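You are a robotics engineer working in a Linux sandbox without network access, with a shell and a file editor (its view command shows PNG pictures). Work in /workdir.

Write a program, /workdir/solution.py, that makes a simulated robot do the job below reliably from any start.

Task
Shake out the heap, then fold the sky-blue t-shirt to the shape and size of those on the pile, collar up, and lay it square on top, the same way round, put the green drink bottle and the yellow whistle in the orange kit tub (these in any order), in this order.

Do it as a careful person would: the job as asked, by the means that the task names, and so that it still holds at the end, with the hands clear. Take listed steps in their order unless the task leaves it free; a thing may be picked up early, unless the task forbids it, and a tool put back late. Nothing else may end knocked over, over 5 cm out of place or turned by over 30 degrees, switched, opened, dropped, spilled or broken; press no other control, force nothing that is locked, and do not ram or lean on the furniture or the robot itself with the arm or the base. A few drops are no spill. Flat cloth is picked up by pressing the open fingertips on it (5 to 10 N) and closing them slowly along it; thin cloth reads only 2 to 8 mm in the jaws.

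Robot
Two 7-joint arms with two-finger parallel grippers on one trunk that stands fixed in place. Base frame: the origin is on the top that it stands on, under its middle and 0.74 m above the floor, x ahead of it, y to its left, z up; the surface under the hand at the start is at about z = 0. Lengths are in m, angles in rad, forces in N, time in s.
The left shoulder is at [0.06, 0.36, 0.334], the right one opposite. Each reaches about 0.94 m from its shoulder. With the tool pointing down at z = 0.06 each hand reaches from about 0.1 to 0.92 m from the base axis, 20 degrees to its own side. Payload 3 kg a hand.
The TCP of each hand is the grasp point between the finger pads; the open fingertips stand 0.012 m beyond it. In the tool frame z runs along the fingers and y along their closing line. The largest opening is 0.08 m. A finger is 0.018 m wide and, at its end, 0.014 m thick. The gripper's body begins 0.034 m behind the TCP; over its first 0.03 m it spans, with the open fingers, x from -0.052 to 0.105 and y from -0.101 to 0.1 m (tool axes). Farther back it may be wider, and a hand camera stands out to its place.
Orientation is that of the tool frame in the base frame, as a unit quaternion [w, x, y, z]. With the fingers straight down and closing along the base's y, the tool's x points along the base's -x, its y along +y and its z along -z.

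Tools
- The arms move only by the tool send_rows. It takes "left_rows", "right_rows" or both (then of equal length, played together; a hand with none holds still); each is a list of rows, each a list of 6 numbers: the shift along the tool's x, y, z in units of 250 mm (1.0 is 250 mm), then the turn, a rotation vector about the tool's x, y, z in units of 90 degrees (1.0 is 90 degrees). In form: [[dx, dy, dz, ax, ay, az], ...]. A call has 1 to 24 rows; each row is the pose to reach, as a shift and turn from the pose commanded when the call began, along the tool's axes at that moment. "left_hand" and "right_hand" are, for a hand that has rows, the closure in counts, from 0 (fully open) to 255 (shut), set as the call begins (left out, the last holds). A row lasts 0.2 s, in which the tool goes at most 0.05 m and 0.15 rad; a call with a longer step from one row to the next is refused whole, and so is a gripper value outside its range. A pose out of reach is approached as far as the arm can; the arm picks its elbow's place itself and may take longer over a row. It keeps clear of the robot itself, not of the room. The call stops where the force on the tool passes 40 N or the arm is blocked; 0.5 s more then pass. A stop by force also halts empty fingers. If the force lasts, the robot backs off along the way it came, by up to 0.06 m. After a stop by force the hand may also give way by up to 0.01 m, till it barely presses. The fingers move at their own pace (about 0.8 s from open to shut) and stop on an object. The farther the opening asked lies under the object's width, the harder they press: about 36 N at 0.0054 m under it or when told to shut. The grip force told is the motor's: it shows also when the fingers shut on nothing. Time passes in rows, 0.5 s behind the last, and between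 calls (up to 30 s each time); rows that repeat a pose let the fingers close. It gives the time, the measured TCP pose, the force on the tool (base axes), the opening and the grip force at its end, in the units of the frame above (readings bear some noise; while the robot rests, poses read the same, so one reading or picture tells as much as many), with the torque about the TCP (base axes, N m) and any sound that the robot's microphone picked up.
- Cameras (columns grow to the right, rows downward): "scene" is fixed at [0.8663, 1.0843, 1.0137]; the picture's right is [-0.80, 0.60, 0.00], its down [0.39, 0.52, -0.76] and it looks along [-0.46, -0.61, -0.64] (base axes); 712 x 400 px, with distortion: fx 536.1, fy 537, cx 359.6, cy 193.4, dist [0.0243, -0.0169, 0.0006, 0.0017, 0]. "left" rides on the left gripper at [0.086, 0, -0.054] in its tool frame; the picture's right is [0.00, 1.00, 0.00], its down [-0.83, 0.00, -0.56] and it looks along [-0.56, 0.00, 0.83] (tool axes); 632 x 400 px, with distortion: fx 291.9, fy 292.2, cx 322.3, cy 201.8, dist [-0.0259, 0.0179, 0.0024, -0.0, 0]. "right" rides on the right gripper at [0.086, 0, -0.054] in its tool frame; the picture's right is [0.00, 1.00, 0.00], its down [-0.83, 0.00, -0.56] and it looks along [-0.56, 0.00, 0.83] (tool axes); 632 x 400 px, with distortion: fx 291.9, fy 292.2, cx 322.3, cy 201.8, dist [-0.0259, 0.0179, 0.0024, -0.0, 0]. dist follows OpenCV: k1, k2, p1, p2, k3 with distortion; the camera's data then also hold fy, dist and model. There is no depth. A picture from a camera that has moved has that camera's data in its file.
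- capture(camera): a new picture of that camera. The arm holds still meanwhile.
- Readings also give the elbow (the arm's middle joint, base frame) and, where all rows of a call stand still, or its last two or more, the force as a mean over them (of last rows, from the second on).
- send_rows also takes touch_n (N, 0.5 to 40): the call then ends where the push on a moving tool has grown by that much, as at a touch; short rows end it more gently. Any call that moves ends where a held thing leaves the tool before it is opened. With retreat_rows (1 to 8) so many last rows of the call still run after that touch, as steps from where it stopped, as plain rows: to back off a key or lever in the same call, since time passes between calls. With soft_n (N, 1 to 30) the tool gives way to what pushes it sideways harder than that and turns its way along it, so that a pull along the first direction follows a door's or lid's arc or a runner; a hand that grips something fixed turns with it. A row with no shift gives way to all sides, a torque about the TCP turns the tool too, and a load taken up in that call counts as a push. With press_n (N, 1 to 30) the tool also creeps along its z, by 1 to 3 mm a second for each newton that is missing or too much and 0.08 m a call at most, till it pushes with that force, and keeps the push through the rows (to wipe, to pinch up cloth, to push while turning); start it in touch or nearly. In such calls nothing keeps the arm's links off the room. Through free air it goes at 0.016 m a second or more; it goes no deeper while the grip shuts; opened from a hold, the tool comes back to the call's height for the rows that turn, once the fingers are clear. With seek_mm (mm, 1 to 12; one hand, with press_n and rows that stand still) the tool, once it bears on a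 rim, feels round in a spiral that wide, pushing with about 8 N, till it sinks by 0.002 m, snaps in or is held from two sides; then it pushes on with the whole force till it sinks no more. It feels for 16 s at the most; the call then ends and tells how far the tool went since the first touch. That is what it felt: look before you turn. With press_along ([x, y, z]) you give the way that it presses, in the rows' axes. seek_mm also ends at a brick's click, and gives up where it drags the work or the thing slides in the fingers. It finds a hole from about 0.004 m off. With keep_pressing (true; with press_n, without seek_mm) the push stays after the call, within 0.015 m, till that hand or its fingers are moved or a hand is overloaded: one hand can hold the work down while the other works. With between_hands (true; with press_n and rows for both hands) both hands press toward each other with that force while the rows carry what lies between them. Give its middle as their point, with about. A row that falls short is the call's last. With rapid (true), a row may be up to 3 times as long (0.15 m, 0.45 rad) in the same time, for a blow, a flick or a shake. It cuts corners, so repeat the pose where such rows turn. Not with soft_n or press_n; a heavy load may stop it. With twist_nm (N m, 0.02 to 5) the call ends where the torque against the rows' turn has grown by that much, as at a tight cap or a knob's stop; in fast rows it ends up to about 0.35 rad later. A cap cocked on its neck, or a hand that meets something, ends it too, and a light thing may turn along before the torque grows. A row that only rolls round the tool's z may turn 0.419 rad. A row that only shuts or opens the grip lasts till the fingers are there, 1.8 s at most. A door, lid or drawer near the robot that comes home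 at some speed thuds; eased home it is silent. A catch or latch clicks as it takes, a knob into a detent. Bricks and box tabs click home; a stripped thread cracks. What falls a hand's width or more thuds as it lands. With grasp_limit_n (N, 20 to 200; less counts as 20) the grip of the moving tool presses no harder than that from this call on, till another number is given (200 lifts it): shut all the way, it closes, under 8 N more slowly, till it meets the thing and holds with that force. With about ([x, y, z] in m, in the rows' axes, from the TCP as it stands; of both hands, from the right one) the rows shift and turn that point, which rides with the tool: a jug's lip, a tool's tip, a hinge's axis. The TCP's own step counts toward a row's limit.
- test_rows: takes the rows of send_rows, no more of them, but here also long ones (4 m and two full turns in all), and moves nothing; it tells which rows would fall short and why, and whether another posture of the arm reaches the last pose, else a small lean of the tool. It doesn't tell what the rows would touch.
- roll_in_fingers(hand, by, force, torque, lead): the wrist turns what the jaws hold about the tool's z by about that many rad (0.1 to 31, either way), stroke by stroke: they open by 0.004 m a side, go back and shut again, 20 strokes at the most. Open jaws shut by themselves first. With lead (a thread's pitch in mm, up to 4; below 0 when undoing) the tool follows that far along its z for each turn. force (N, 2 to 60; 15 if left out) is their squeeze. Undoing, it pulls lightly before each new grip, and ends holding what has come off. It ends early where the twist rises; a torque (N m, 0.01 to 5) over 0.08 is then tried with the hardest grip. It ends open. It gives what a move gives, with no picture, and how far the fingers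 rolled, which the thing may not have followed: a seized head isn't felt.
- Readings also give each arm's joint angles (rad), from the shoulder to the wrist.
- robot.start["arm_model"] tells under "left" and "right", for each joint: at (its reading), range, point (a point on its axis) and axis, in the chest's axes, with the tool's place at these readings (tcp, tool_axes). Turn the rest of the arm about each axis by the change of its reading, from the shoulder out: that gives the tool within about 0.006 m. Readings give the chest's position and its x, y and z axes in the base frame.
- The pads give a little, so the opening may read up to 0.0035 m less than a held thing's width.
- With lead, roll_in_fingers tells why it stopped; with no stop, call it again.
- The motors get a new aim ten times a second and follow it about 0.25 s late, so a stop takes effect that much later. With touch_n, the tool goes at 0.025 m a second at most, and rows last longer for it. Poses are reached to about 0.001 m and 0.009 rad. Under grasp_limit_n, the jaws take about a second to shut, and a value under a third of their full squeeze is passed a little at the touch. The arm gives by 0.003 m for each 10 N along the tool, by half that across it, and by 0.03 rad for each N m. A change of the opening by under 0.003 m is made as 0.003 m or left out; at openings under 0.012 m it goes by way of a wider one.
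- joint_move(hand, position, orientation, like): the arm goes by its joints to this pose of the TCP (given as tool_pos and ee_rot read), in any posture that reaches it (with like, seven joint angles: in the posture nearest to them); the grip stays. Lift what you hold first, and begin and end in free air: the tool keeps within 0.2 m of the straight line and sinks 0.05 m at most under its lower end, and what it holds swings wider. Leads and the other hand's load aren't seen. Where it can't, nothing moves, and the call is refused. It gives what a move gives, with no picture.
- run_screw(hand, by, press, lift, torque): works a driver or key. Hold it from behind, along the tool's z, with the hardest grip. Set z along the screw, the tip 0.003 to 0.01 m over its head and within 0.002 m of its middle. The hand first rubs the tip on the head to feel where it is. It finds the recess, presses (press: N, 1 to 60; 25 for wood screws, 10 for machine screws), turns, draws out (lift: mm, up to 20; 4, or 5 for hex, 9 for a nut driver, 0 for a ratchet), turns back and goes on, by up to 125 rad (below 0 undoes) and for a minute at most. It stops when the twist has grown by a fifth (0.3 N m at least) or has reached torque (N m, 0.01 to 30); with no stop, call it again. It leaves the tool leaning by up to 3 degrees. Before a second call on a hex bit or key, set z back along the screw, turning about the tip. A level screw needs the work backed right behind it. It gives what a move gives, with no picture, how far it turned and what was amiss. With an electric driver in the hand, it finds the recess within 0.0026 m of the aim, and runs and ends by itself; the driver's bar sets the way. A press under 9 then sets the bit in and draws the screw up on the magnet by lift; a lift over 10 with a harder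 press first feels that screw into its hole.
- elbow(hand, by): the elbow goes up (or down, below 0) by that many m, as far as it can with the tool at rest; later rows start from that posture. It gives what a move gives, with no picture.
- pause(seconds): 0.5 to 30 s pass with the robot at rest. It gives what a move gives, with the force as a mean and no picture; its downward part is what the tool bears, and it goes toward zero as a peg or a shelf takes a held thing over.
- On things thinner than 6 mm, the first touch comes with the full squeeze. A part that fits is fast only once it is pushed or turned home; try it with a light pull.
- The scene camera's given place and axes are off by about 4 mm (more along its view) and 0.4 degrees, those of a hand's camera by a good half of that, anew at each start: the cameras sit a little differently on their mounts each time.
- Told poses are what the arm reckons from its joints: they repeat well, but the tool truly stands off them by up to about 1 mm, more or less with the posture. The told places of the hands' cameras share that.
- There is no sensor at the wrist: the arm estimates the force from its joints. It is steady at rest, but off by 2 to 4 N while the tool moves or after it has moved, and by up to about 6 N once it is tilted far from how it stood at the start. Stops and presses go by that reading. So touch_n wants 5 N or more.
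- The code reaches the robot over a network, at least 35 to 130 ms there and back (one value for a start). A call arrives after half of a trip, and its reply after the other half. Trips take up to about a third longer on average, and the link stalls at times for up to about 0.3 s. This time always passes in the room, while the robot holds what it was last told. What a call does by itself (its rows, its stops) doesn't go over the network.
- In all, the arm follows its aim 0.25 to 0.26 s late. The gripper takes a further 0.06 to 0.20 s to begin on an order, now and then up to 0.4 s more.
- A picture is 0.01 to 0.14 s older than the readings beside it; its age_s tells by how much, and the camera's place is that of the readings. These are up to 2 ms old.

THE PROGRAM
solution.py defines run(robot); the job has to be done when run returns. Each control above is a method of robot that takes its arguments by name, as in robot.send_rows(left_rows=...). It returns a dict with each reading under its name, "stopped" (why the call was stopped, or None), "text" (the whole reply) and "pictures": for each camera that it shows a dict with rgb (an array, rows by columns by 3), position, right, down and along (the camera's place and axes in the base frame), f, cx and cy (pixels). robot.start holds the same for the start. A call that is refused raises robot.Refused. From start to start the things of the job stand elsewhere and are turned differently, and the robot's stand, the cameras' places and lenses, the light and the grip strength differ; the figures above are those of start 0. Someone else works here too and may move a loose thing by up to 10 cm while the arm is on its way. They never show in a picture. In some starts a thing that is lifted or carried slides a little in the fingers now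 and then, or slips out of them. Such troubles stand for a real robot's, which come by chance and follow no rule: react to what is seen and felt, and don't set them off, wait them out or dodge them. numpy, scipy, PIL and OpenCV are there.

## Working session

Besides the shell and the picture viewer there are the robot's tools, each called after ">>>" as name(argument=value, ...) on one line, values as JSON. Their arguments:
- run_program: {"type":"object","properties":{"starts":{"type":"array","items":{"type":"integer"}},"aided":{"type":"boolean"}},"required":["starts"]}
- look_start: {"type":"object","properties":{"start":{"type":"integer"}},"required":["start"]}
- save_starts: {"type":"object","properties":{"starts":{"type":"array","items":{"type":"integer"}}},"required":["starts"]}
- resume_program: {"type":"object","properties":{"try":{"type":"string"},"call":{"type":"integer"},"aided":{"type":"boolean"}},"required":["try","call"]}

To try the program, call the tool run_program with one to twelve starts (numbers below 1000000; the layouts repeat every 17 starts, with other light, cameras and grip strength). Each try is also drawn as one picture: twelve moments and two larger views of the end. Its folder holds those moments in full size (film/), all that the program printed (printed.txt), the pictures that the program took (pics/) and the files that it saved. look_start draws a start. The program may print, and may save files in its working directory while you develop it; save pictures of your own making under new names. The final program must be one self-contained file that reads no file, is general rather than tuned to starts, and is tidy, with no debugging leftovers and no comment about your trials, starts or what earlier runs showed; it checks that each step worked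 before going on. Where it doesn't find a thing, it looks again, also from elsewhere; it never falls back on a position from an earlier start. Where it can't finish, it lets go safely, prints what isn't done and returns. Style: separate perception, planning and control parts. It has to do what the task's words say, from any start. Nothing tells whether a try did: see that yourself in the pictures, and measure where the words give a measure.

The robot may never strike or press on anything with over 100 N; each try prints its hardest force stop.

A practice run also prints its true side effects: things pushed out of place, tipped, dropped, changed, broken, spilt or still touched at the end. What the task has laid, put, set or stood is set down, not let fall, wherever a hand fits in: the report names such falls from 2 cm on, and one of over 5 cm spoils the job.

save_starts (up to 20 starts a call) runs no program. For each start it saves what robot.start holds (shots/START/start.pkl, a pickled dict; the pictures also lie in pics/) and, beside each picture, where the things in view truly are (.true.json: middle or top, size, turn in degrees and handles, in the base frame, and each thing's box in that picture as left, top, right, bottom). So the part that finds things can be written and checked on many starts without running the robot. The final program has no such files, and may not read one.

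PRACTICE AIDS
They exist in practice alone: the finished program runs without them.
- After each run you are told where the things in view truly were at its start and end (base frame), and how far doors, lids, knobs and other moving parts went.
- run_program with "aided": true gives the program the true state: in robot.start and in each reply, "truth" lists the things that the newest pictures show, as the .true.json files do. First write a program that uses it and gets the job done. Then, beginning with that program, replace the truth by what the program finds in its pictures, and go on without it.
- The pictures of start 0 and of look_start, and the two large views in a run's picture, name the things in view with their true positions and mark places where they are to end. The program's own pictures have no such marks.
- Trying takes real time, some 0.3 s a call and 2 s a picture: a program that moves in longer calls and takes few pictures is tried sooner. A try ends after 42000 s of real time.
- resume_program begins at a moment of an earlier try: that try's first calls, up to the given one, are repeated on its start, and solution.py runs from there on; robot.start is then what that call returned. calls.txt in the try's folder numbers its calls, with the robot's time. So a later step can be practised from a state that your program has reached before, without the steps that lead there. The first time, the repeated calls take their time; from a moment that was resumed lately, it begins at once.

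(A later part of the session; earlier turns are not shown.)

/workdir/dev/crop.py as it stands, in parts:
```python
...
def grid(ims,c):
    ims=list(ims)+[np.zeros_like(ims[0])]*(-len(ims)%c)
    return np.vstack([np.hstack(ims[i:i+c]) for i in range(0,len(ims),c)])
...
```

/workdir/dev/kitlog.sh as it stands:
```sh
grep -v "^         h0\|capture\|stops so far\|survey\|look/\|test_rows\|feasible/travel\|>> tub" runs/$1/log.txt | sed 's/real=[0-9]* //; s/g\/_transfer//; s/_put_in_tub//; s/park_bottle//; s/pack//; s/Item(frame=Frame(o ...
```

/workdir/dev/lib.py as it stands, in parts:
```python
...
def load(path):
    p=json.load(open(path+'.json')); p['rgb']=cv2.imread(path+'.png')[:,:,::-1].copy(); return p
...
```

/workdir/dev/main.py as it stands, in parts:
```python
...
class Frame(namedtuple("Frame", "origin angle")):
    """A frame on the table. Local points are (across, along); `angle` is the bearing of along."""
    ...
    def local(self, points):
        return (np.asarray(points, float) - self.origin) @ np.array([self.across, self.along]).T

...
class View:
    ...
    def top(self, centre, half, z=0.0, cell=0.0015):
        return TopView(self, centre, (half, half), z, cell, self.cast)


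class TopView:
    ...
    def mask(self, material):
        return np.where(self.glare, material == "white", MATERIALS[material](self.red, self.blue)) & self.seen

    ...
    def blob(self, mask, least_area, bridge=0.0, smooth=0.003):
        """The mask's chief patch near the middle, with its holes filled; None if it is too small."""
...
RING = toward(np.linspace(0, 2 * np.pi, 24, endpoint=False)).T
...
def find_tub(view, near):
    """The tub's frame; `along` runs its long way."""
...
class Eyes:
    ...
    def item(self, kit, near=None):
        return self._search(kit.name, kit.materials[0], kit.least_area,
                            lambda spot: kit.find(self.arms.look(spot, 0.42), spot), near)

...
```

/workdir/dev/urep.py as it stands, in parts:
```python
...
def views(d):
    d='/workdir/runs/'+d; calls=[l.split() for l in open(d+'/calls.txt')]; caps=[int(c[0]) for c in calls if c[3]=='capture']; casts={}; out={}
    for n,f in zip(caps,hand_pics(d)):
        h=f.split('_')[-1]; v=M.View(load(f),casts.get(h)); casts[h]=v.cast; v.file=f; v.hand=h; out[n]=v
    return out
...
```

```bash
cd /workdir; for s in 1018 15 32 49; do echo == $s; sh dev/kitlog.sh 026_start$s | grep -v "hover/travel\|^\[[0-9]*\] / " | sed -n '/z=0.016/,$p' | cut -c1-105 | head -48; done
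```

```text
== 1018
 >> item ([ 0.225, -0.238]), angle=-2.152), z=0.016, round=True)
 >> feasible ('left', ([[ 0.225, -0.238, 0.016, 0.989, 0. ],
 [ 0.106, -0.134, 0.016, -1.49 , 0. ]]))
[36] /feel_down L=[ 0.225 -0.237 0.036] F=[ 2 -1 1] g=0.046 q=1.7 0.7 -0.3 STOP= touch
[38] /squeeze L=[ 0.225 -0.237 0.04 ] F=[ 1 -2 0] g=0.022 q=1.6 0.7 -0.3
[39] /_carry L=[ 0.224 -0.237 0.1 ] F=[2 1 1] g=0.0 q=1.7 0.6 -0.4 STOP= the held thing left the tool; th
[40] /squeeze L=[ 0.225 -0.237 0.1 ] F=[1 0 2] g=0.046 q=1.7 0.6 -0.4
 >> _transfer False
 >> item ([ 0.222, -0.269]), angle=-0.696), z=0.016, round=True)
 >> feasible ('left', ([[ 0.222, -0.269, 0.016, -3.053, 0. ],
 [ 0.106, -0.134, 0.016, -0.709, 0. ]]))
[56] /feel_down L=[ 0.222 -0.269 0.034] F=[2 0 2] g=0.046 q=1.4 0.7 -0.0 STOP= touch
[58] /squeeze L=[ 0.222 -0.269 0.038] F=[2 1 0] g=0.0 q=1.5 0.7 -0.1
[59] /squeeze L=[ 0.222 -0.269 0.038] F=[2 1 0] g=0.046 q=1.5 0.7 -0.1
 >> _transfer False
 >> item ([ 0.222, -0.276]), angle=-0.559), z=0.016, round=True)
 >> feasible ('right', ([[ 0.222, -0.276, 0.016, 2.582, 0. ],
 [ 0.43 , 0.06 , 0.016, 0.785, 0. ]]))
[81] /feel_down R=[ 0.22 -0.276 0.029] F=[1 1 2] g=0.046 q=1.2 0.2 -0.6 STOP= touch
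[83] /squeeze R=[ 0.22 -0.277 0.032] F=[ 0 -1 1] g=0.022 q=1.9 0.3 -1.2
[84] /_carry R=[0.431 0.058 0.102] F=[0 0 1] g=0.022 q=2.0 1.0 -1.2
[85] /_carry R=[0.432 0.059 0.09 ] F=[-1 0 3] g=0.022 q=2.0 1.0 -1.2
[86] /_carry/feel_down R=[0.431 0.059 0.032] F=[-2 -1 1] g=0.022 q=1.9 1.0 -1.0 STOP= touch
[87] /squeeze R=[0.431 0.059 0.032] F=[-1 -2 2] g=0.031 q=1.9 1.0 -1.0
 >> _transfer True
 >> item ([0.421, 0.05 ]), angle=-2.394), z=0.016, round=True)
 >> feasible ('left', ([[ 0.421, 0.05 , 0.016, 0.747, 0. ],
 [ 0.106, -0.135, 0.016, -1.496, 0. ]]))
[103] /feel_down L=[0.419 0.051 0.02 ] F=[ 2 -1 1] g=0.046 q=1.1 0.5 -0.3
[104] /feel_down L=[0.419 0.051 0.013] F=[1 1 2] g=0.046 q=1.1 0.5 -0.3 STOP= touch
[106] /squeeze L=[0.419 0.051 0.016] F=[0 0 1] g=0.022 q=1.1 0.5 -0.3
[107] /_carry L=[ 0.106 -0.136 0.086] F=[ 0 -1 2] g=0.022 q=1.4 0.3 0.1
[108] /_carry/feel_down L=[ 0.105 -0.135 0.028] F=[ 2 -1 1] g=0.022 q=1.5 0.5 -0.0 STOP= touch
[109] /squeeze L=[ 0.105 -0.135 0.028] F=[ 2 -1 0] g=0.031 q=1.5 0.5 -0.0
 >> _transfer True
 >> item ([ 0.378, -0.516]), angle=0.0), z=0.124, round=True)
 >> feasible ('right', ([[ 0.378, -0.516, 0.124, 0. , 0. ],
 [ 0.089, -0.197, 0.124, 1.571, 0. ]]))
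[126] /feel_down R=[ 0.378 -0.515 0.123] F=[-2 0 1] g=0.08 q=-0.4 -0.1 -0.1
[127] /squeeze R=[ 0.378 -0.515 0.123] F=[-2 0 1] g=0.040 q=-0.4 -0.1 -0.1
[128] /_carry R=[ 0.089 -0.196 0.194] F=[ 1 -1 -1] g=0.040 q=0.8 -0.7 0.7
[129] /_carry/feel_down R=[ 0.089 -0.197 0.138] F=[-1 -1 0] g=0.040 q=0.7 -0.5 0.8 STOP= touch
[130] /squeeze R=[ 0.088 -0.197 0.138] F=[-1 -1 3] g=0.049 q=0.7 -0.5 0.9
 >> _transfer True
Traceback (most recent call last):
 File "/workdir/dev/spy.py", line 36, in run
 try: f(Spy(robot)); msg='ok'
 ~^^^^^^^^^^^^
== 15
 >> item ([ 0.226, -0.237]), angle=-2.160), z=0.016, round=True)
 >> feasible ('left', ([[ 0.226, -0.237, 0.016, 0.196, 0. ],
 [ 0.074, -0.137, 0.016, -2.296, 0. ]]))
[39] /feel_down L=[ 0.22 -0.236 0.026] F=[ 1 -1 -1] g=0.046 q=1.3 0.7 0.0 STOP= touch
[41] /squeeze L=[ 0.22 -0.236 0.03 ] F=[0 0 1] g=0.023 q=1.3 0.7 0.0
[42] /_carry L=[ 0.074 -0.137 0.099] F=[ 2 0 -1] g=0.023 q=0.9 0.4 0.6
[43] /_carry/feel_down L=[ 0.075 -0.138 0.033] F=[-1 1 -1] g=0.023 q=1.0 0.5 0.5 STOP= touch
[44] /squeeze L=[ 0.074 -0.137 0.034] F=[ 0 0 -1] g=0.033 q=1.0 0.5 0.5
 >> _transfer True
 >> item ([ 0.355, -0.508]), angle=0.0), z=0.124, round=True)
 >> feasible ('right', ([[ 0.355, -0.508, 0.124, -0.785, 0. ],
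 [ 0.1 , -0.197, 0.124, 1.309, 0. ]]))
[60] /feel_down R=[ 0.354 -0.509 0.124] F=[ 0 0 -2] g=0.079 q=-0.4 -0.2 -0.1
[61] /squeeze R=[ 0.354 -0.509 0.124] F=[2 0 2] g=0.041 q=-0.4 -0.2 -0.1
[62] /_carry R=[ 0.102 -0.196 0.194] F=[ 2 -2 -3] g=0.041 q=0.8 -0.7 0.6
[63] /_carry/feel_down R=[ 0.102 -0.196 0.174] F=[ 3 -1 -4] g=0.041 q=0.8 -0.6 0.6 STOP= touch
[64] /_carry R=[ 0.354 -0.508 0.182] F=[ 0 0 -3] g=0.041 q=-0.4 -0.4 -0.1
[65] /_carry/feel_down R=[ 0.355 -0.508 0.123] F=[ 1 0 -3] g=0.041 q=-0.4 -0.2 -0.1 STOP= touch
[66] /squeeze R=[ 0.355 -0.508 0.123] F=[ 2 0 -1] g=0.05 q=-0.4 -0.2 -0.1
 >> _transfer False
 >> item ([ 0.334, -0.498]), angle=(2.445)), z=0.027, round=False)
 >> feasible None
 >> _transfer None
 >> feasible ('right', ([[ 0.334, -0.498, 0.027, -0.696, 0. ],
 [ 0.43 , 0.06 , 0.027, 0.785, 0. ]]))
[84] /feel_down R=[ 0.335 -0.499 0.027] F=[1 1 0] g=0.079 q=-0.5 0.2 0.0
[85] /squeeze R=[ 0.335 -0.499 0.027] F=[1 0 0] g=0.051 q=-0.5 0.2 0.0
[86] /_carry R=[0.429 0.06 0.084] F=[ 0 -1 -3] g=0.051 q=0.4 0.5 0.4
[87] /_carry/feel_down R=[0.43 0.06 0.026] F=[ 1 0 -3] g=0.051 q=0.5 0.6 0.4 STOP= touch
[88] /squeeze R=[0.429 0.06 0.027] F=[1 0 0] g=0.060 q=0.5 0.6 0.4
 >> _transfer True
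 >> item ([0.43 , 0.061]), angle=(-2.345)), z=0.027, round=False)
 >> feasible ('right', ([[0.43 , 0.061, 0.027, 0.796, 0. ],
 [0.43 , 0.06 , 0.027, 0.785, 0. ]]))
[102] /feel_down R=[0.429 0.061 0.027] F=[1 0 0] g=0.079 q=0.5 0.6 0.4
[103] /squeeze R=[0.43 0.061 0.027] F=[1 0 0] g=0.051 q=0.5 0.6 0.4
[104] /_carry R=[0.43 0.06 0.085] F=[ 0 0 -4] g=0.051 q=0.4 0.5 0.4
[105] /_carry/feel_down R=[0.429 0.06 0.027] F=[ 1 0 -3] g=0.051 q=0.4 0.6 0.4 STOP= touch
[106] /squeeze R=[0.429 0.06 0.027] F=[ 2 0 -1] g=0.060 q=0.4 0.6 0.4
 >> _transfer True
 >> item ([0.429, 0.06 ]), angle=(-2.346)), z=0.027, round=False)
 >> feasible ('left', ([[ 0.429, 0.06 , 0.027, 0.795, 0. ],
 [ 0.093, -0.177, 0.027, -1.92 , 0. ]]))
[120] /feel_down L=[0.428 0.059 0.026] F=[ 0 -1 0] g=0.079 q=0.3 0.5 0.3
[121] /squeeze L=[0.428 0.059 0.026] F=[ 0 -1 0] g=0.051 q=0.3 0.5 0.3
[122] /_carry L=[ 0.107 -0.164 0.108] F=[ 2 0 -4] g=0.051 q=0.5 0.5 0.9
[123] /_carry L=[ 0.091 -0.174 0.096] F=[ 2 -1 -3] g=0.051 q=0.6 0.6 0.9
[124] /_carry/feel_down L=[ 0.09 -0.174 0.034] F=[ 1 -1 -4] g=0.052 q=0.7 0.7 0.7 STOP= touch
== 32
 >> item ([ 0.226, -0.235]), angle=-2.151), z=0.016, round=True)
 >> feasible ('left', ([[ 0.226, -0.235, 0.016, 0.205, 0. ],
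 [ 0.073, -0.134, 0.016, -2.283, 0. ]]))
[39] /feel_down L=[ 0.225 -0.236 0.026] F=[-2 0 2] g=0.046 q=1.3 0.7 0.0 STOP= touch
[41] /squeeze L=[ 0.224 -0.236 0.03 ] F=[-2 0 0] g=0.023 q=1.3 0.7 -0.0
[42] /_carry L=[ 0.073 -0.133 0.098] F=[-2 -1 -1] g=0.023 q=0.9 0.3 0.6
[43] /_carry/feel_down L=[ 0.073 -0.134 0.033] F=[-1 -1 0] g=0.023 q=1.0 0.5 0.5 STOP= touch
[44] /squeeze L=[ 0.073 -0.134 0.034] F=[ 0 -1 -1] g=0.032 q=1.0 0.5 0.5
 >> _transfer True
 >> item ([ 0.351, -0.506]), angle=0.0), z=0.124, round=True)
 >> feasible ('right', ([[ 0.351, -0.506, 0.124, 0. , 0. ],
 [ 0.101, -0.194, 0.124, 1.571, 0. ]]))
[61] /feel_down R=[ 0.351 -0.507 0.124] F=[ 2 -1 1] g=0.079 q=-0.2 -0.2 -0.4
[62] /squeeze R=[ 0.351 -0.507 0.124] F=[2 0 0] g=0.039 q=-0.2 -0.2 -0.4
[63] /_carry R=[ 0.099 -0.196 0.193] F=[ 0 0 -2] g=0.039 q=1.0 -0.7 0.5
[64] /_carry/feel_down R=[ 0.099 -0.196 0.139] F=[ 3 -2 -2] g=0.039 q=0.9 -0.4 0.5 STOP= touch
[65] /squeeze R=[ 0.099 -0.196 0.139] F=[ 0 0 -1] g=0.049 q=0.9 -0.4 0.6
 >> _transfer True
Traceback (most recent call last):
 File "/workdir/dev/spy.py", line 36, in run
 try: f(Spy(robot)); msg='ok'
 ~^^^^^^^^^^^^
 File "solution.py", line 9, in run
 File "/workdir/dev/main.py", line 1928, in 
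 self.(BOTTLE, self._put_in_tub(WHISTLE, None))
 ~~~~~~~~~~~~~~~~^^^^^^^^^^^^^^^^^^^^^^^^^^^^^^^^^^^^^^^^^
 File "/workdir/dev/main.py", line 1934, in 
 tub = self.eyes.tub()
 File "/workdir/dev/spy.py", line 43, in g
 r=f(*a,**k); print(' >>',name,None if r is None else fmt(r)); return r
 File "/workdir/dev/main.py", line 1601, in tub
 return self._search("tub", "orange", 0.004, lambda spot: find_tub(self.arms.look(spot, 0.45), spot))
 ~~~~~~~~~~~~^^^^^^^^^^^^^^^^^^^^^^^^^^^^^^^^^^^^^^^^^^^^^^^^^^^^^^^^^^^^^^^^^^^^^^^^^^^^^^^^^
 File "/workdir/dev/main.py", line 1588, in _search
 raise Trouble(f"the {name} cannot be found")
main.Trouble: the tub cannot be found
== 49
 >> item ([ 0.225, -0.237]), angle=-2.152), z=0.016, round=True)
 >> feasible ('left', ([[ 0.225, -0.237, 0.016, 0.989, 0. ],
 [ 0.106, -0.134, 0.016, -1.511, 0. ]]))
[36] /feel_down L=[ 0.225 -0.235 0.036] F=[0 1 1] g=0.045 q=1.7 0.7 -0.4 STOP= touch
[38] /squeeze L=[ 0.225 -0.235 0.039] F=[-1 0 -1] g=0.022 q=1.7 0.7 -0.4
[39] /_carry L=[ 0.224 -0.236 0.09 ] F=[0 0 0] g=0.0 q=1.7 0.6 -0.4 STOP= the held thing left the tool; t
[40] /squeeze L=[ 0.224 -0.236 0.09 ] F=[ 0 -1 0] g=0.045 q=1.7 0.6 -0.4
 >> _transfer False
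 >> item ([ 0.226, -0.276]), angle=2.988), z=0.016, round=True)
 >> feasible ('left', ([[ 0.226, -0.276, 0.016, -0.153, 0. ],
 [ 0.073, -0.135, 0.016, -1.513, 0. ]]))
[54] /feel_down L=[ 0.226 -0.277 0.028] F=[-1 1 2] g=0.045 q=1.4 0.8 -0.0 STOP= touch
[56] /squeeze L=[ 0.227 -0.279 0.047] F=[ 1 2 -1] g=0.035 q=1.5 0.8 -0.1 STOP= the force on the tool pass
[57] /_carry L=[ 0.228 -0.28 0.066] F=[1 2 2] g=0.045 q=1.8 0.9 -0.3
[58] /_carry L=[ 0.228 -0.28 0.066] F=[1 1 2] g=0.045 q=1.8 0.9 -0.3
[59] /feel_down L=[ 0.228 -0.28 0.066] F=[0 1 2] g=0.045 q=1.8 0.9 -0.3
[60] /squeeze L=[ 0.228 -0.279 0.066] F=[1 1 2] g=0.045 q=1.8 0.9 -0.3
 >> _transfer False
 >> item ([ 0.212, -0.287]), angle=2.924), z=0.016, round=True)
 >> feasible ('left', ([[ 0.212, -0.287, 0.016, -0.217, 0. ],
 [ 0.43 , 0.06 , 0.016, -0.785, 0. ]]))
[89] /feel_down L=[ 0.213 -0.287 0.03 ] F=[-1 2 1] g=0.045 q=1.4 0.8 -0.1 STOP= touch
[91] /squeeze L=[ 0.212 -0.287 0.032] F=[-1 1 4] g=0.0 q=1.6 0.8 -0.3
[92] /squeeze L=[ 0.212 -0.287 0.031] F=[0 0 3] g=0.045 q=1.6 0.8 -0.3
 >> _transfer False
 >> item ([ 0.213, -0.306]), angle=2.975), z=0.016, round=True)
 >> feasible ('right', ([[ 0.213, -0.306, 0.016, 2.976, 0. ],
 [ 0.143, -0.158, 0.016, 1.32 , 0. ]]))
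[124] /feel_down R=[ 0.213 -0.306 0.025] F=[-1 1 0] g=0.045 q=1.4 0.3 -0.9 STOP= touch
[126] /squeeze R=[ 0.213 -0.306 0.027] F=[ 0 1 -1] g=0.018 q=1.2 0.3 -0.8
[127] /_carry R=[ 0.143 -0.158 0.11 ] F=[0 1 1] g=0.018 q=2.0 -0.4 -1.0
[128] /_carry R=[ 0.143 -0.158 0.098] F=[0 1 0] g=0.018 q=2.0 -0.3 -1.0
[129] /_carry/feel_down R=[ 0.143 -0.158 0.054] F=[-1 2 -2] g=0.018 q=2.3 0.0 -1.1 STOP= touch
[130] /squeeze R=[ 0.143 -0.158 0.054] F=[-1 1 0] g=0.027 q=2.3 0.0 -1.1
 >> _transfer True
 >> item ([ 0.353, -0.508]), angle=0.0), z=0.124, round=True)
 >> feasible ('right', ([[ 0.353, -0.508, 0.124, 0. , 0. ],
 [ 0.105, -0.212, 0.124, 1.571, 0. ]]))
[158] /feel_down R=[ 0.353 -0.508 0.124] F=[-1 1 0] g=0.079 q=-0.3 -0.2 -0.1
[159] /squeeze R=[ 0.353 -0.508 0.124] F=[-1 1 0] g=0.04 q=-0.3 -0.2 -0.1
[160] /_carry R=[ 0.105 -0.213 0.194] F=[-2 2 -4] g=0.040 q=0.4 -1.0 1.0
[161] /_carry/feel_down R=[ 0.105 -0.213 0.139] F=[-2 0 -3] g=0.040 q=0.4 -0.9 1.2 STOP= touch
[162] /squeeze R=[ 0.104 -0.212 0.139] F=[ 0 1 -1] g=0.049 q=0.3 -0.8 1.4
 >> _transfer True
Traceback (most recent call last):
 File "/workdir/dev/spy.py", line 36, in run
 try: f(Spy(robot)); msg='ok'
 ~^^^^^^^^^^^^
```

```bash
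cd /workdir; cat dev/urep.py dev/w_kit.py; cat runs/026_start49/solution.py; sed -n 1,135p dev/src/1_perception.py
```

```text
import sys; sys.path.insert(0,'/workdir/dev')
from useq import *
import main as M
np.set_printoptions(precision=3,suppress=True,linewidth=200)
def views(d):
    d='/workdir/runs/'+d; calls=[l.split() for l in open(d+'/calls.txt')]; caps=[int(c[0]) for c in calls if c[3]=='capture']; casts={}; out={}
    for n,f in zip(caps,hand_pics(d)):
        h=f.split('_')[-1]; v=M.View(load(f),casts.get(h)); casts[h]=v.cast; v.file=f; v.hand=h; out[n]=v
    return out
def table_at(V,n):
    s=[k for k in V if k<=n and abs(V[k].origin[2]-.62)<.005 and V[k].hand=='right' and k-1 in V]
    return M.TableMap([V[s[-1]-1],V[s[-1]]])
import sys; sys.path.insert(0,'/workdir/dev')
from batch import *
@logged
def run(robot):
    LIMIT[0]=900
    arms=M.Arms(robot); eyes=M.Eyes(arms); kit=M.KitWork(arms,eyes)
    for n in ('item','tub'): tell(M.Eyes,n)
    tell(M.Arms,'feasible'); tell(M.KitWork,'_transfer')
    eyes.survey(); tub=eyes.tub(); item=eyes.item(M.WHISTLE)
    kit._transfer(M.WHISTLE,item,tub,M.tub_places(tub,item,None),M.TUB_FLOOR)
import sys; sys.path.insert(0,'/workdir/dev')
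from batch import *
@logged
def run(robot):
    LIMIT[0]=3000
    arms=M.Arms(robot); eyes=M.Eyes(arms); kit=M.KitWork(arms,eyes)
    for n in ('item','tub'): tell(M.Eyes,n)
    tell(M.Arms,'feasible'); tell(M.KitWork,'_transfer')
    eyes.survey(); kit.park_bottle(); kit.pack(); arms.travel({})
# =============================================================================
# Perception
# =============================================================================

# Where the open fingers show in a hand camera (normalised image coordinates, right half).
FINGER_IN_VIEW = np.array([[0.31, 0.19], [0.66, 0.19], [1.2, 0.70], [1.2, 0.9], [0.45, 0.9], [0.31, 0.58]])
FINGERTIP_IN_VIEW = np.array([0.46, 0.3])

# Materials by log(R/G) and log(B/G), both relative to the table's colour.
MATERIALS = {
    "table": lambda r, b: (np.abs(r) < 0.09) & (np.abs(b) < 0.13) & (r + 0.6 * b < 0.095),
    "white": lambda r, b: (r + 0.6 * b > 0.11) & (r > 0) & (r < 0.2) & (b > 0.03) & (b < 0.32),
    "shirt": lambda r, b: (b - r > 0.36) & (r < -0.1) & (b > 0.1),
    "wood": lambda r, b: (r > 0.1) & (r < 0.47) & (b < 0.05) & (b > -0.45),
    "orange": lambda r, b: (r > 0.47) & (b < -0.22),
    "yellow": lambda r, b: (r > 0.02) & (r < 0.40) & (b < -0.25) & (b + 1.4 * r < -0.12),
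    "green": lambda r, b: (r < -0.3) & (b < -0.25),
}


class View:
    """A picture of a hand camera, with the camera's model and its colour cast taken out."""

    def __init__(self, picture, cast=None):
        self.origin = np.array(picture["position"], float)
        u, _, vt = np.linalg.svd(np.array([picture[k] for k in ("right", "down", "along")], float))
        self.axes = u @ vt
        self.focal = np.array([picture["f"], picture.get("fy", picture["f"])])
        self.centre = np.array([picture["cx"], picture["cy"]])
        self.distortion = np.array(picture.get("dist", [0] * 5), float)
        self.rgb = cv2.GaussianBlur(np.asarray(picture["rgb"], np.float32), (0, 0), 0.8)
        clear = np.ones(self.rgb.shape[:2], np.uint8)
        for side in (-1, 1):
            cv2.fillPoly(clear, [np.int32(FINGER_IN_VIEW * [side, 1] * self.focal + self.centre)], 0)
        self.clear = clear
        self.cast = self._table_colour() if cast is None else cast

    def _table_colour(self):
        """The commonest colour of the surface in front of the robot, as log(R/G) and log(B/G)."""
        top = TopView(self, (0.40, self.origin[1] / 2), (0.24, 0.32), 0.0, 0.006, cast=np.zeros(2))
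        colours = np.column_stack([top.red[top.seen], top.blue[top.seen]])
        cast = np.median(colours, axis=0)
        for radius in (0.2, 0.08):
            cast = np.median(colours[np.linalg.norm(colours - cast, axis=1) < radius], axis=0)
        return cast

    def project(self, points):
        """Pixels of points; those behind the camera fall far outside the picture."""
        local = (np.asarray(points, float) - self.origin) @ self.axes.T
        x, y = (local[..., k] / np.maximum(local[..., 2], 1e-3) for k in (0, 1))
        k1, k2, p1, p2, k3 = self.distortion
        r2 = np.minimum(x * x + y * y, 2.5)
        gain = 1 + r2 * (k1 + r2 * (k2 + r2 * k3))
        bent = np.stack([x * gain + 2 * p1 * x * y + p2 * (r2 + 2 * x * x),
                         y * gain + p1 * (r2 + 2 * y * y) + 2 * p2 * x * y], -1)
        return np.where(local[..., 2:] > 0.01, bent * self.focal + self.centre, -1e4)

    def top(self, centre, half, z=0.0, cell=0.0015):
        return TopView(self, centre, (half, half), z, cell, self.cast)


class TopView:
    """A picture laid onto the level plane at height z; rows run along x, columns along y."""

    def __init__(self, view, centre, half, z, cell, cast):
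        self.cell, self.z = cell, z
        self.corner = np.asarray(centre, float)[:2] - half
        shape = np.round(2 * np.asarray(half) / cell).astype(int)
        self.xy = self.corner + cell * np.moveaxis(np.indices(shape), 0, -1)
        pixels = view.project(np.dstack([self.xy, np.full(shape, z)])).astype(np.float32)
        self.seen = cv2.remap(view.clear, pixels, None, cv2.INTER_NEAREST) > 0
        rgb = cv2.remap(view.rgb, pixels, None, cv2.INTER_LINEAR, borderMode=cv2.BORDER_REPLICATE)
        level = np.log(rgb + 6)
        self.glare = rgb.min(-1) > 245
        self.light = level[..., 1]
        self.red = level[..., 0] - self.light - cast[0]
        self.blue = level[..., 2] - self.light - cast[1]

    def mask(self, material):
        return np.where(self.glare, material == "white", MATERIALS[material](self.red, self.blue)) & self.seen

    def any_of(self, materials):
        return np.any([self.mask(material) for material in materials], axis=0)

    def blob(self, mask, least_area, bridge=0.0, smooth=0.003):
        """The mask's chief patch near the middle, with its holes filled; None if it is too small."""
        mask = mask.astype(np.uint8)
        for operation, size in ((cv2.MORPH_OPEN, smooth), (cv2.MORPH_CLOSE, bridge)):
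            width = 2 * int(size / self.cell / 2) + 1
            mask = cv2.morphologyEx(mask, operation, cv2.getStructuringElement(cv2.MORPH_ELLIPSE, (width, width)))
        labels, count = ndimage.label(mask)
        if count == 0:
            return None
        weight = 1 / (1 + (np.linalg.norm(self.xy - self.xy.mean((0, 1)), axis=-1) / 0.1) ** 4)
        patch = ndimage.binary_fill_holes(labels == 1 + np.argmax(np.bincount(labels.ravel(), weight.ravel())[1:]))
        return Blob(self, patch) if patch.sum() * self.cell ** 2 >= least_area else None


class Blob:
    """A patch of a top view, with its outline running counter-clockwise."""

    SPACING = 0.002

    def __init__(self, top, patch):
        self.top, self.patch = top, patch
        self.points = top.xy[patch]
        self.area = len(self.points) * top.cell ** 2
        self.centre = self.points.mean(0)
        contours, _ = cv2.findContours(patch.astype(np.uint8), cv2.RETR_EXTERNAL, cv2.CHAIN_APPROX_NONE)
        edge = top.corner + top.cell * max(contours, key=len)[:, 0, ::-1].astype(float)
        if cv2.contourArea(np.float32(edge), oriented=True) < 0:
            edge = edge[::-1]
        self.outline = along_polygon(ndimage.gaussian_filter1d(edge, 1.0, axis=0, mode="wrap"), self.SPACING)
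        self.whole = not (patch & ~ndimage.binary_erosion(top.seen, iterations=2)).any()

    def covers(self, points):
        cells = np.round((np.atleast_2d(points) - self.top.corner) / self.top.cell).astype(int)
        inside = ((cells >= 0) & (cells < self.patch.shape)).all(1)
        return inside & self.patch[tuple(np.where(inside[:, None], cells, 0).T)]

    def extreme(self, direction, near, radius):
        """The outline's outermost point in a direction, among those near a place."""
        distance = np.linalg.norm(self.outline - near, axis=1)
        close = self.outline[distance <= max(radius, distance.min())]
        return close[np.argmax(close @ direction)]

    def nearest_inside(self, point, depth):
        """The point nearest to a place, among those that lie at least that far inside the outline."""
        inner = self.top.xy[ndimage.distance_transform_edt(self.patch) * self.top.cell >= depth]
        return inner[np.argmin(np.linalg.norm(inner - point, axis=1))]

    def stretch(self, first, last):
        """The outline from one index round to another."""
        count = len(self.outline)
        return self.outline[np.arange(first, first + (last - first) % count + 1) % count]
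```

```bash
cd /workdir/dev; cat > t_tub3.py <<'EOF'
from urep import *
ims=[]
for d in ('026_start1018','026_start32','026_start49'):
    V=views(d); log=open('/workdir/runs/'+d+'/log.txt').read()
    last=max(int(m) for m in re.findall(r'\[(\d+)\] \S*_transfer',log))
    ks=[k for k in V if k>last][:4]
    for k in (ks[0],ks[3]):
        v=V[k]; near=np.array([0.09,-0.17]); top=v.top(near,0.24,M.TUB_RIM); blob=top.blob(top.mask('orange'),0.008,bridge=0.012,smooth=0.004)
        print(d,k,v.hand,v.origin, None if blob is None else (blob.area,blob.whole), M.find_tub(v,near))
        im=np.clip(v.rgb,0,255).astype(np.uint8)[...,::-1].copy(); ims.append(im)
cv2.imwrite('/workdir/viz/a.png',grid(ims,2))
EOF
python3 t_tub3.py
```

```text
026_start1018 133 right [ 0.271 -0.167  0.449] (0.0160785, True) None
026_start1018 138 right [ 0.27  -0.152  0.449] (0.0160515, True) None
026_start32 68 right [ 0.272 -0.165  0.449] (0.01554075, True) None
026_start32 73 right [ 0.271 -0.147  0.448] (0.01562625, True) None
026_start49 165 right [ 0.273 -0.187  0.448] (0.015021, True) None
026_start49 170 right [ 0.272 -0.168  0.448] (0.014944500000000001, True) None
```

View /workdir/viz/a.png

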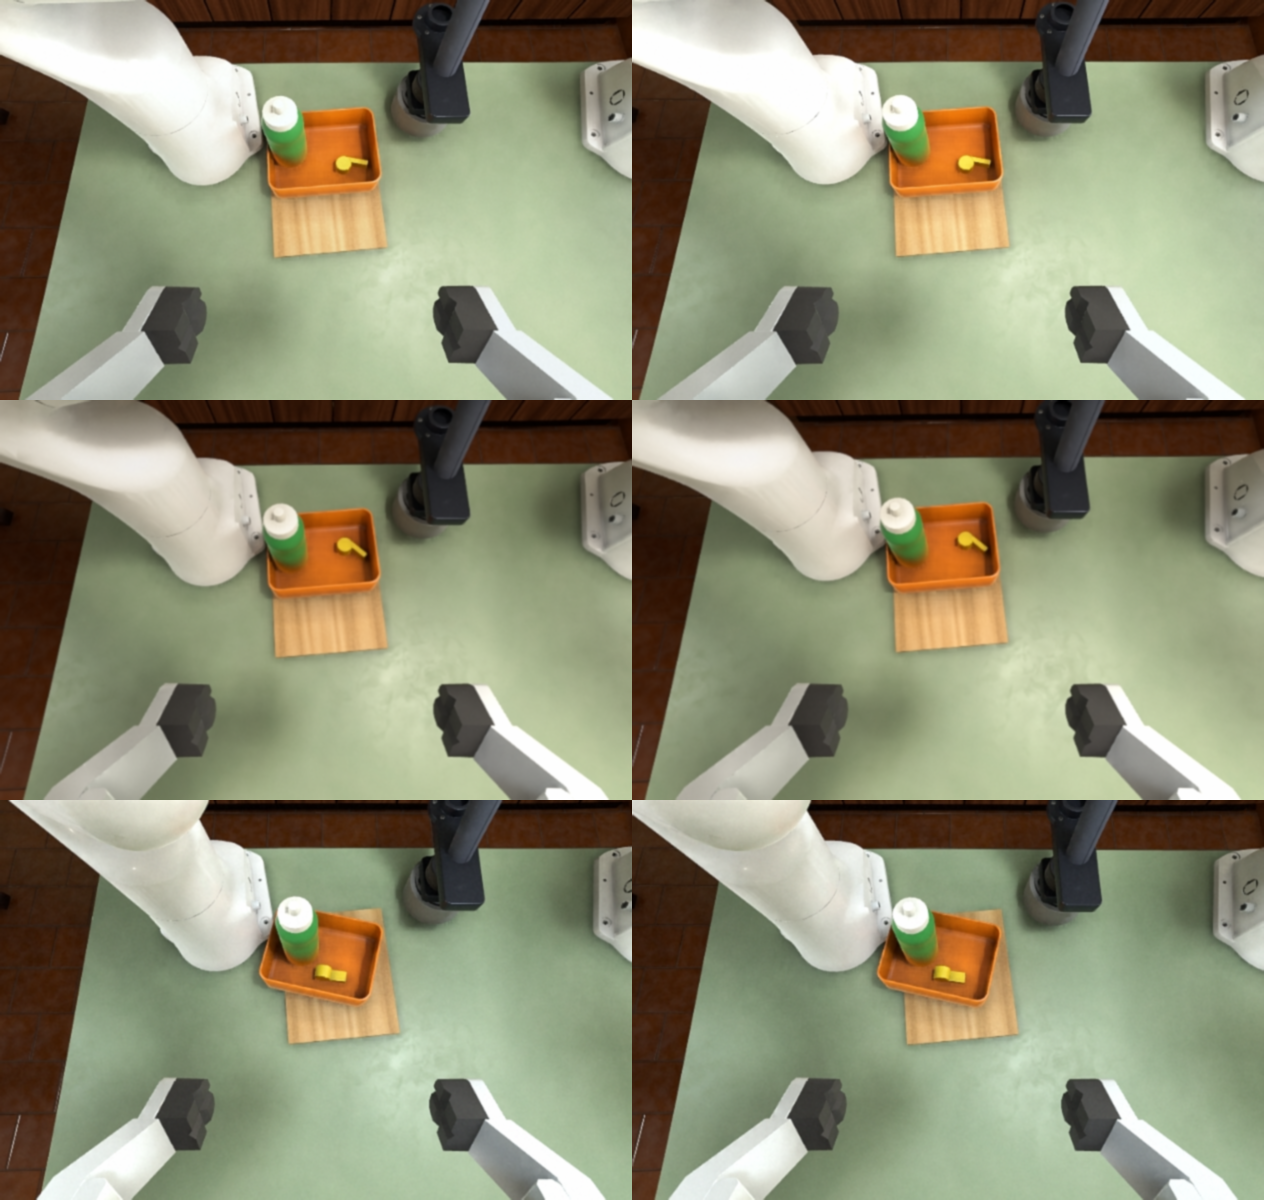

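```bash
cd /workdir/dev; cat > t_stop.py <<'EOF'
from urep import *
import pickle
from scipy.spatial.transform import Rotation as R
FACE=np.array([[-(a+r*c),b+r*s,-0.034] for a,b,r in M.HAND_BODY for c,s in M.RING[::3]])
for s in (1018,15,32,49,1001,34,51,1003):
    d='026_start%d'%s; log=open('/workdir/runs/'+d+'/log.txt').read(); calls=pickle.load(open('/workdir/runs/'+d+'/calls.pkl','rb'))
    tub=None; kind=None
    for l in log.split('\n'):
        m=re.search(r'>> tub Frame\(origin=array\(\[(.*?),(.*?)\]\), angle=(?:np.float64\()?([-\d.]+)',l)
        if m: tub=M.Frame(np.array([float(m[1]),float(m[2])]),float(m[3]))
        m=re.search(r'>> item.*z=([\d.]+)',l)
        if m: kind=float(m[1])
        m=re.match(r'\[(\d+)\] (\S*feel_down) .*? ([LR])=',l)
        if m and 'STOP' in l and 'park' not in m[2]:
            h='left' if m[3]=='L' else 'right'; r=calls[int(m[1])][2]; w,x,y,z=r[h+'_ee_rot']; A=R.from_quat([x,y,z,w]).as_matrix(); p=np.array(r[h+'_tool_pos'])
            body=FACE@A.T; over=(np.abs(tub.local(p[:2]+body[:,:2]))<M.TUB_SIZE/2).all(1)
            g=r[h+'_finger_gap']; tips=np.array([[u*.009,v*(g/2+.007),M.TIP] for u in (-1,1) for v in (-1,1)])@A.T
            nxt=calls[int(m[1])+2][2].get(h+'_finger_gap')
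            print(s,m[1],'rel ' if '_carry' in m[2] else 'grsp',kind,h[0],p,'pitch %.2f roll %.2f'%(-A[2,0],A[2,1]),'body %.3f tips %.3f'%((np.where(over,M.TUB_RIM,M.BOARD_TOP)-body[:,2]).max(),M.BOARD_TOP-tips[:,2].min()),'gap',nxt)
EOF
python3 t_stop.py
```

```text
1018 16 rel  0.132 r [ 0.37  -0.506  0.126] pitch -0.00 roll 0.00 body -0.026 tips 0.020 gap 0.0502
1018 36 grsp 0.016 l [ 0.225 -0.237  0.036] pitch -0.11 roll -0.12 body 0.038 tips 0.024 gap 0.022
1018 56 grsp 0.016 l [ 0.222 -0.269  0.034] pitch -0.06 roll 0.39 body 0.019 tips 0.031 gap 0.0
1018 81 grsp 0.016 r [ 0.22  -0.276  0.029] pitch 0.25 roll 0.43 body 0.027 tips 0.034 gap 0.0224
1018 86 rel  0.016 r [0.431 0.059 0.032] pitch 0.00 roll -0.00 body -0.026 tips 0.020 gap 0.0312
1018 104 grsp 0.016 l [0.419 0.051 0.013] pitch 0.00 roll -0.00 body -0.026 tips 0.020 gap 0.0226
1018 108 rel  0.016 l [ 0.105 -0.135  0.028] pitch -0.00 roll -0.00 body 0.024 tips 0.020 gap 0.0318
1018 129 rel  0.124 r [ 0.089 -0.197  0.138] pitch -0.55 roll 0.10 body 0.061 tips 0.026 gap 0.0496
15 16 rel  0.132 r [ 0.345 -0.5    0.126] pitch -0.00 roll 0.00 body -0.026 tips 0.020 gap 0.05
15 39 grsp 0.016 l [ 0.22  -0.236  0.026] pitch 0.01 roll -0.16 body 0.029 tips 0.025 gap 0.0238
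15 43 rel  0.016 l [ 0.075 -0.138  0.033] pitch -0.00 roll -0.00 body 0.024 tips 0.020 gap 0.0331
15 63 rel  0.124 r [ 0.102 -0.196  0.174] pitch -0.56 roll -0.01 body 0.062 tips 0.023 gap 0.041
15 65 rel  0.124 r [ 0.355 -0.508  0.123] pitch -0.00 roll -0.00 body -0.026 tips 0.020 gap 0.05
15 87 rel  0.027 r [0.43  0.06  0.026] pitch 0.00 roll -0.00 body -0.026 tips 0.020 gap 0.0608
15 105 rel  0.027 r [0.429 0.06  0.027] pitch -0.00 roll 0.01 body -0.025 tips 0.020 gap 0.0608
15 124 rel  0.027 l [ 0.09  -0.174  0.034] pitch 0.15 roll 0.07 body 0.035 tips 0.024 gap 0.0605
32 16 rel  0.132 r [ 0.346 -0.5    0.125] pitch -0.00 roll 0.00 body -0.026 tips 0.020 gap 0.05
32 39 grsp 0.016 l [ 0.225 -0.236  0.026] pitch 0.01 roll -0.15 body 0.029 tips 0.024 gap 0.0232
32 43 rel  0.016 l [ 0.073 -0.134  0.033] pitch 0.00 roll 0.00 body 0.024 tips 0.020 gap 0.0329
32 64 rel  0.124 r [ 0.099 -0.196  0.139] pitch -0.55 roll 0.13 body 0.061 tips 0.026 gap 0.0488
49 16 rel  0.132 r [ 0.345 -0.5    0.126] pitch -0.00 roll 0.00 body -0.026 tips 0.020 gap 0.0501
49 36 grsp 0.016 l [ 0.225 -0.235  0.036] pitch -0.11 roll -0.12 body 0.039 tips 0.024 gap 0.0221
49 54 grsp 0.016 l [ 0.226 -0.277  0.028] pitch 0.15 roll -0.38 body 0.049 tips 0.032 gap 0.0358
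49 89 grsp 0.016 l [ 0.213 -0.287  0.03 ] pitch 0.23 roll -0.48 body 0.062 tips 0.035 gap 0.0
49 124 grsp 0.016 r [ 0.213 -0.306  0.025] pitch 0.49 roll 0.27 body 0.034 tips 0.030 gap 0.0182
49 129 rel  0.016 r [ 0.143 -0.158  0.054] pitch -0.38 roll 0.04 body 0.041 tips 0.023 gap 0.0274
49 161 rel  0.124 r [ 0.105 -0.213  0.139] pitch -0.54 roll 0.16 body 0.060 tips 0.027 gap 0.049
1001 31 rel  0.132 r [ 0.339 -0.504  0.156] pitch 0.00 roll 0.00 body -0.026 tips 0.020 gap 0.0799
1001 60 grsp 0.016 l [ 0.216 -0.24   0.027] pitch 0.00 roll -0.19 body 0.030 tips 0.025 gap 0.0071
1001 77 grsp 0.016 l [ 0.234 -0.235  0.024] pitch -0.01 roll -0.09 body 0.026 tips 0.023 gap 0.0225
1001 81 rel  0.016 l [ 0.106 -0.137  0.03 ] pitch 0.00 roll -0.00 body 0.024 tips 0.020 gap 0.0315
1001 195 rel  0.027 l [ 0.09  -0.178  0.045] pitch 0.16 roll -0.07 body 0.036 tips 0.023 gap 0.0603
34 16 rel  0.124 r [ 0.656 -0.455  0.128] pitch -0.00 roll 0.00 body -0.026 tips 0.020 gap 0.0491
34 36 grsp 0.016 l [ 0.257 -0.186  0.02 ] pitch 0.00 roll 0.00 body 0.024 tips 0.020 gap 0.0238
34 41 rel  0.016 l [ 0.157 -0.077  0.027] pitch 0.00 roll 0.00 body 0.024 tips 0.020 gap 0.0335
34 61 rel  0.124 r [ 0.133 -0.139  0.174] pitch -0.31 roll -0.07 body 0.043 tips 0.024 gap 0.0393
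34 63 rel  0.124 r [ 0.658 -0.458  0.124] pitch -0.01 roll -0.00 body -0.025 tips 0.020 gap 0.0484
34 116 rel  0.027 l [ 0.343 -0.105  0.012] pitch 0.00 roll 0.00 body -0.026 tips 0.020 gap 0.0799
34 135 rel  0.027 l [ 0.14  -0.117  0.038] pitch -0.00 roll -0.00 body 0.024 tips 0.020 gap 0.0602
51 17 rel  0.124 r [ 0.365 -0.456  0.124] pitch -0.01 roll 0.00 body -0.026 tips 0.020 gap 0.0485
51 38 grsp 0.016 l [ 0.256 -0.19   0.021] pitch 0.00 roll 0.00 body 0.024 tips 0.020 gap 0.0238
51 43 rel  0.016 l [ 0.154 -0.079  0.027] pitch 0.01 roll 0.00 body 0.024 tips 0.020 gap 0.0336
51 65 rel  0.124 r [ 0.131 -0.139  0.174] pitch -0.32 roll -0.07 body 0.044 tips 0.024 gap 0.0394
51 67 rel  0.124 r [ 0.363 -0.459  0.125] pitch 0.00 roll -0.01 body -0.025 tips 0.020 gap 0.0482
51 85 rel  0.124 r [ 0.129 -0.146  0.175] pitch -0.33 roll -0.07 body 0.045 tips 0.024 gap 0.0395
51 87 rel  0.124 r [ 0.364 -0.463  0.124] pitch -0.00 roll -0.01 body -0.025 tips 0.020 gap 0.0484
51 105 rel  0.124 r [0.429 0.059 0.123] pitch -0.00 roll 0.01 body -0.025 tips 0.020 gap 0.0485
51 123 rel  0.124 l [ 0.13  -0.145  0.135] pitch -0.00 roll 0.00 body 0.024 tips 0.020 gap 0.0486
1003 31 rel  0.027 r [ 0.365 -0.455  0.027] pitch -0.00 roll -0.00 body -0.026 tips 0.020 gap 0.06
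1003 51 grsp 0.016 l [ 0.256 -0.186  0.02 ] pitch 0.00 roll 0.00 body 0.024 tips 0.020 gap 0.0235
1003 56 rel  0.016 l [ 0.156 -0.079  0.027] pitch -0.00 roll -0.00 body 0.024 tips 0.020 gap 0.0325
1003 78 rel  0.027 r [ 0.138 -0.115  0.046] pitch -0.16 roll 0.13 body 0.037 tips 0.026 gap 0.06
```

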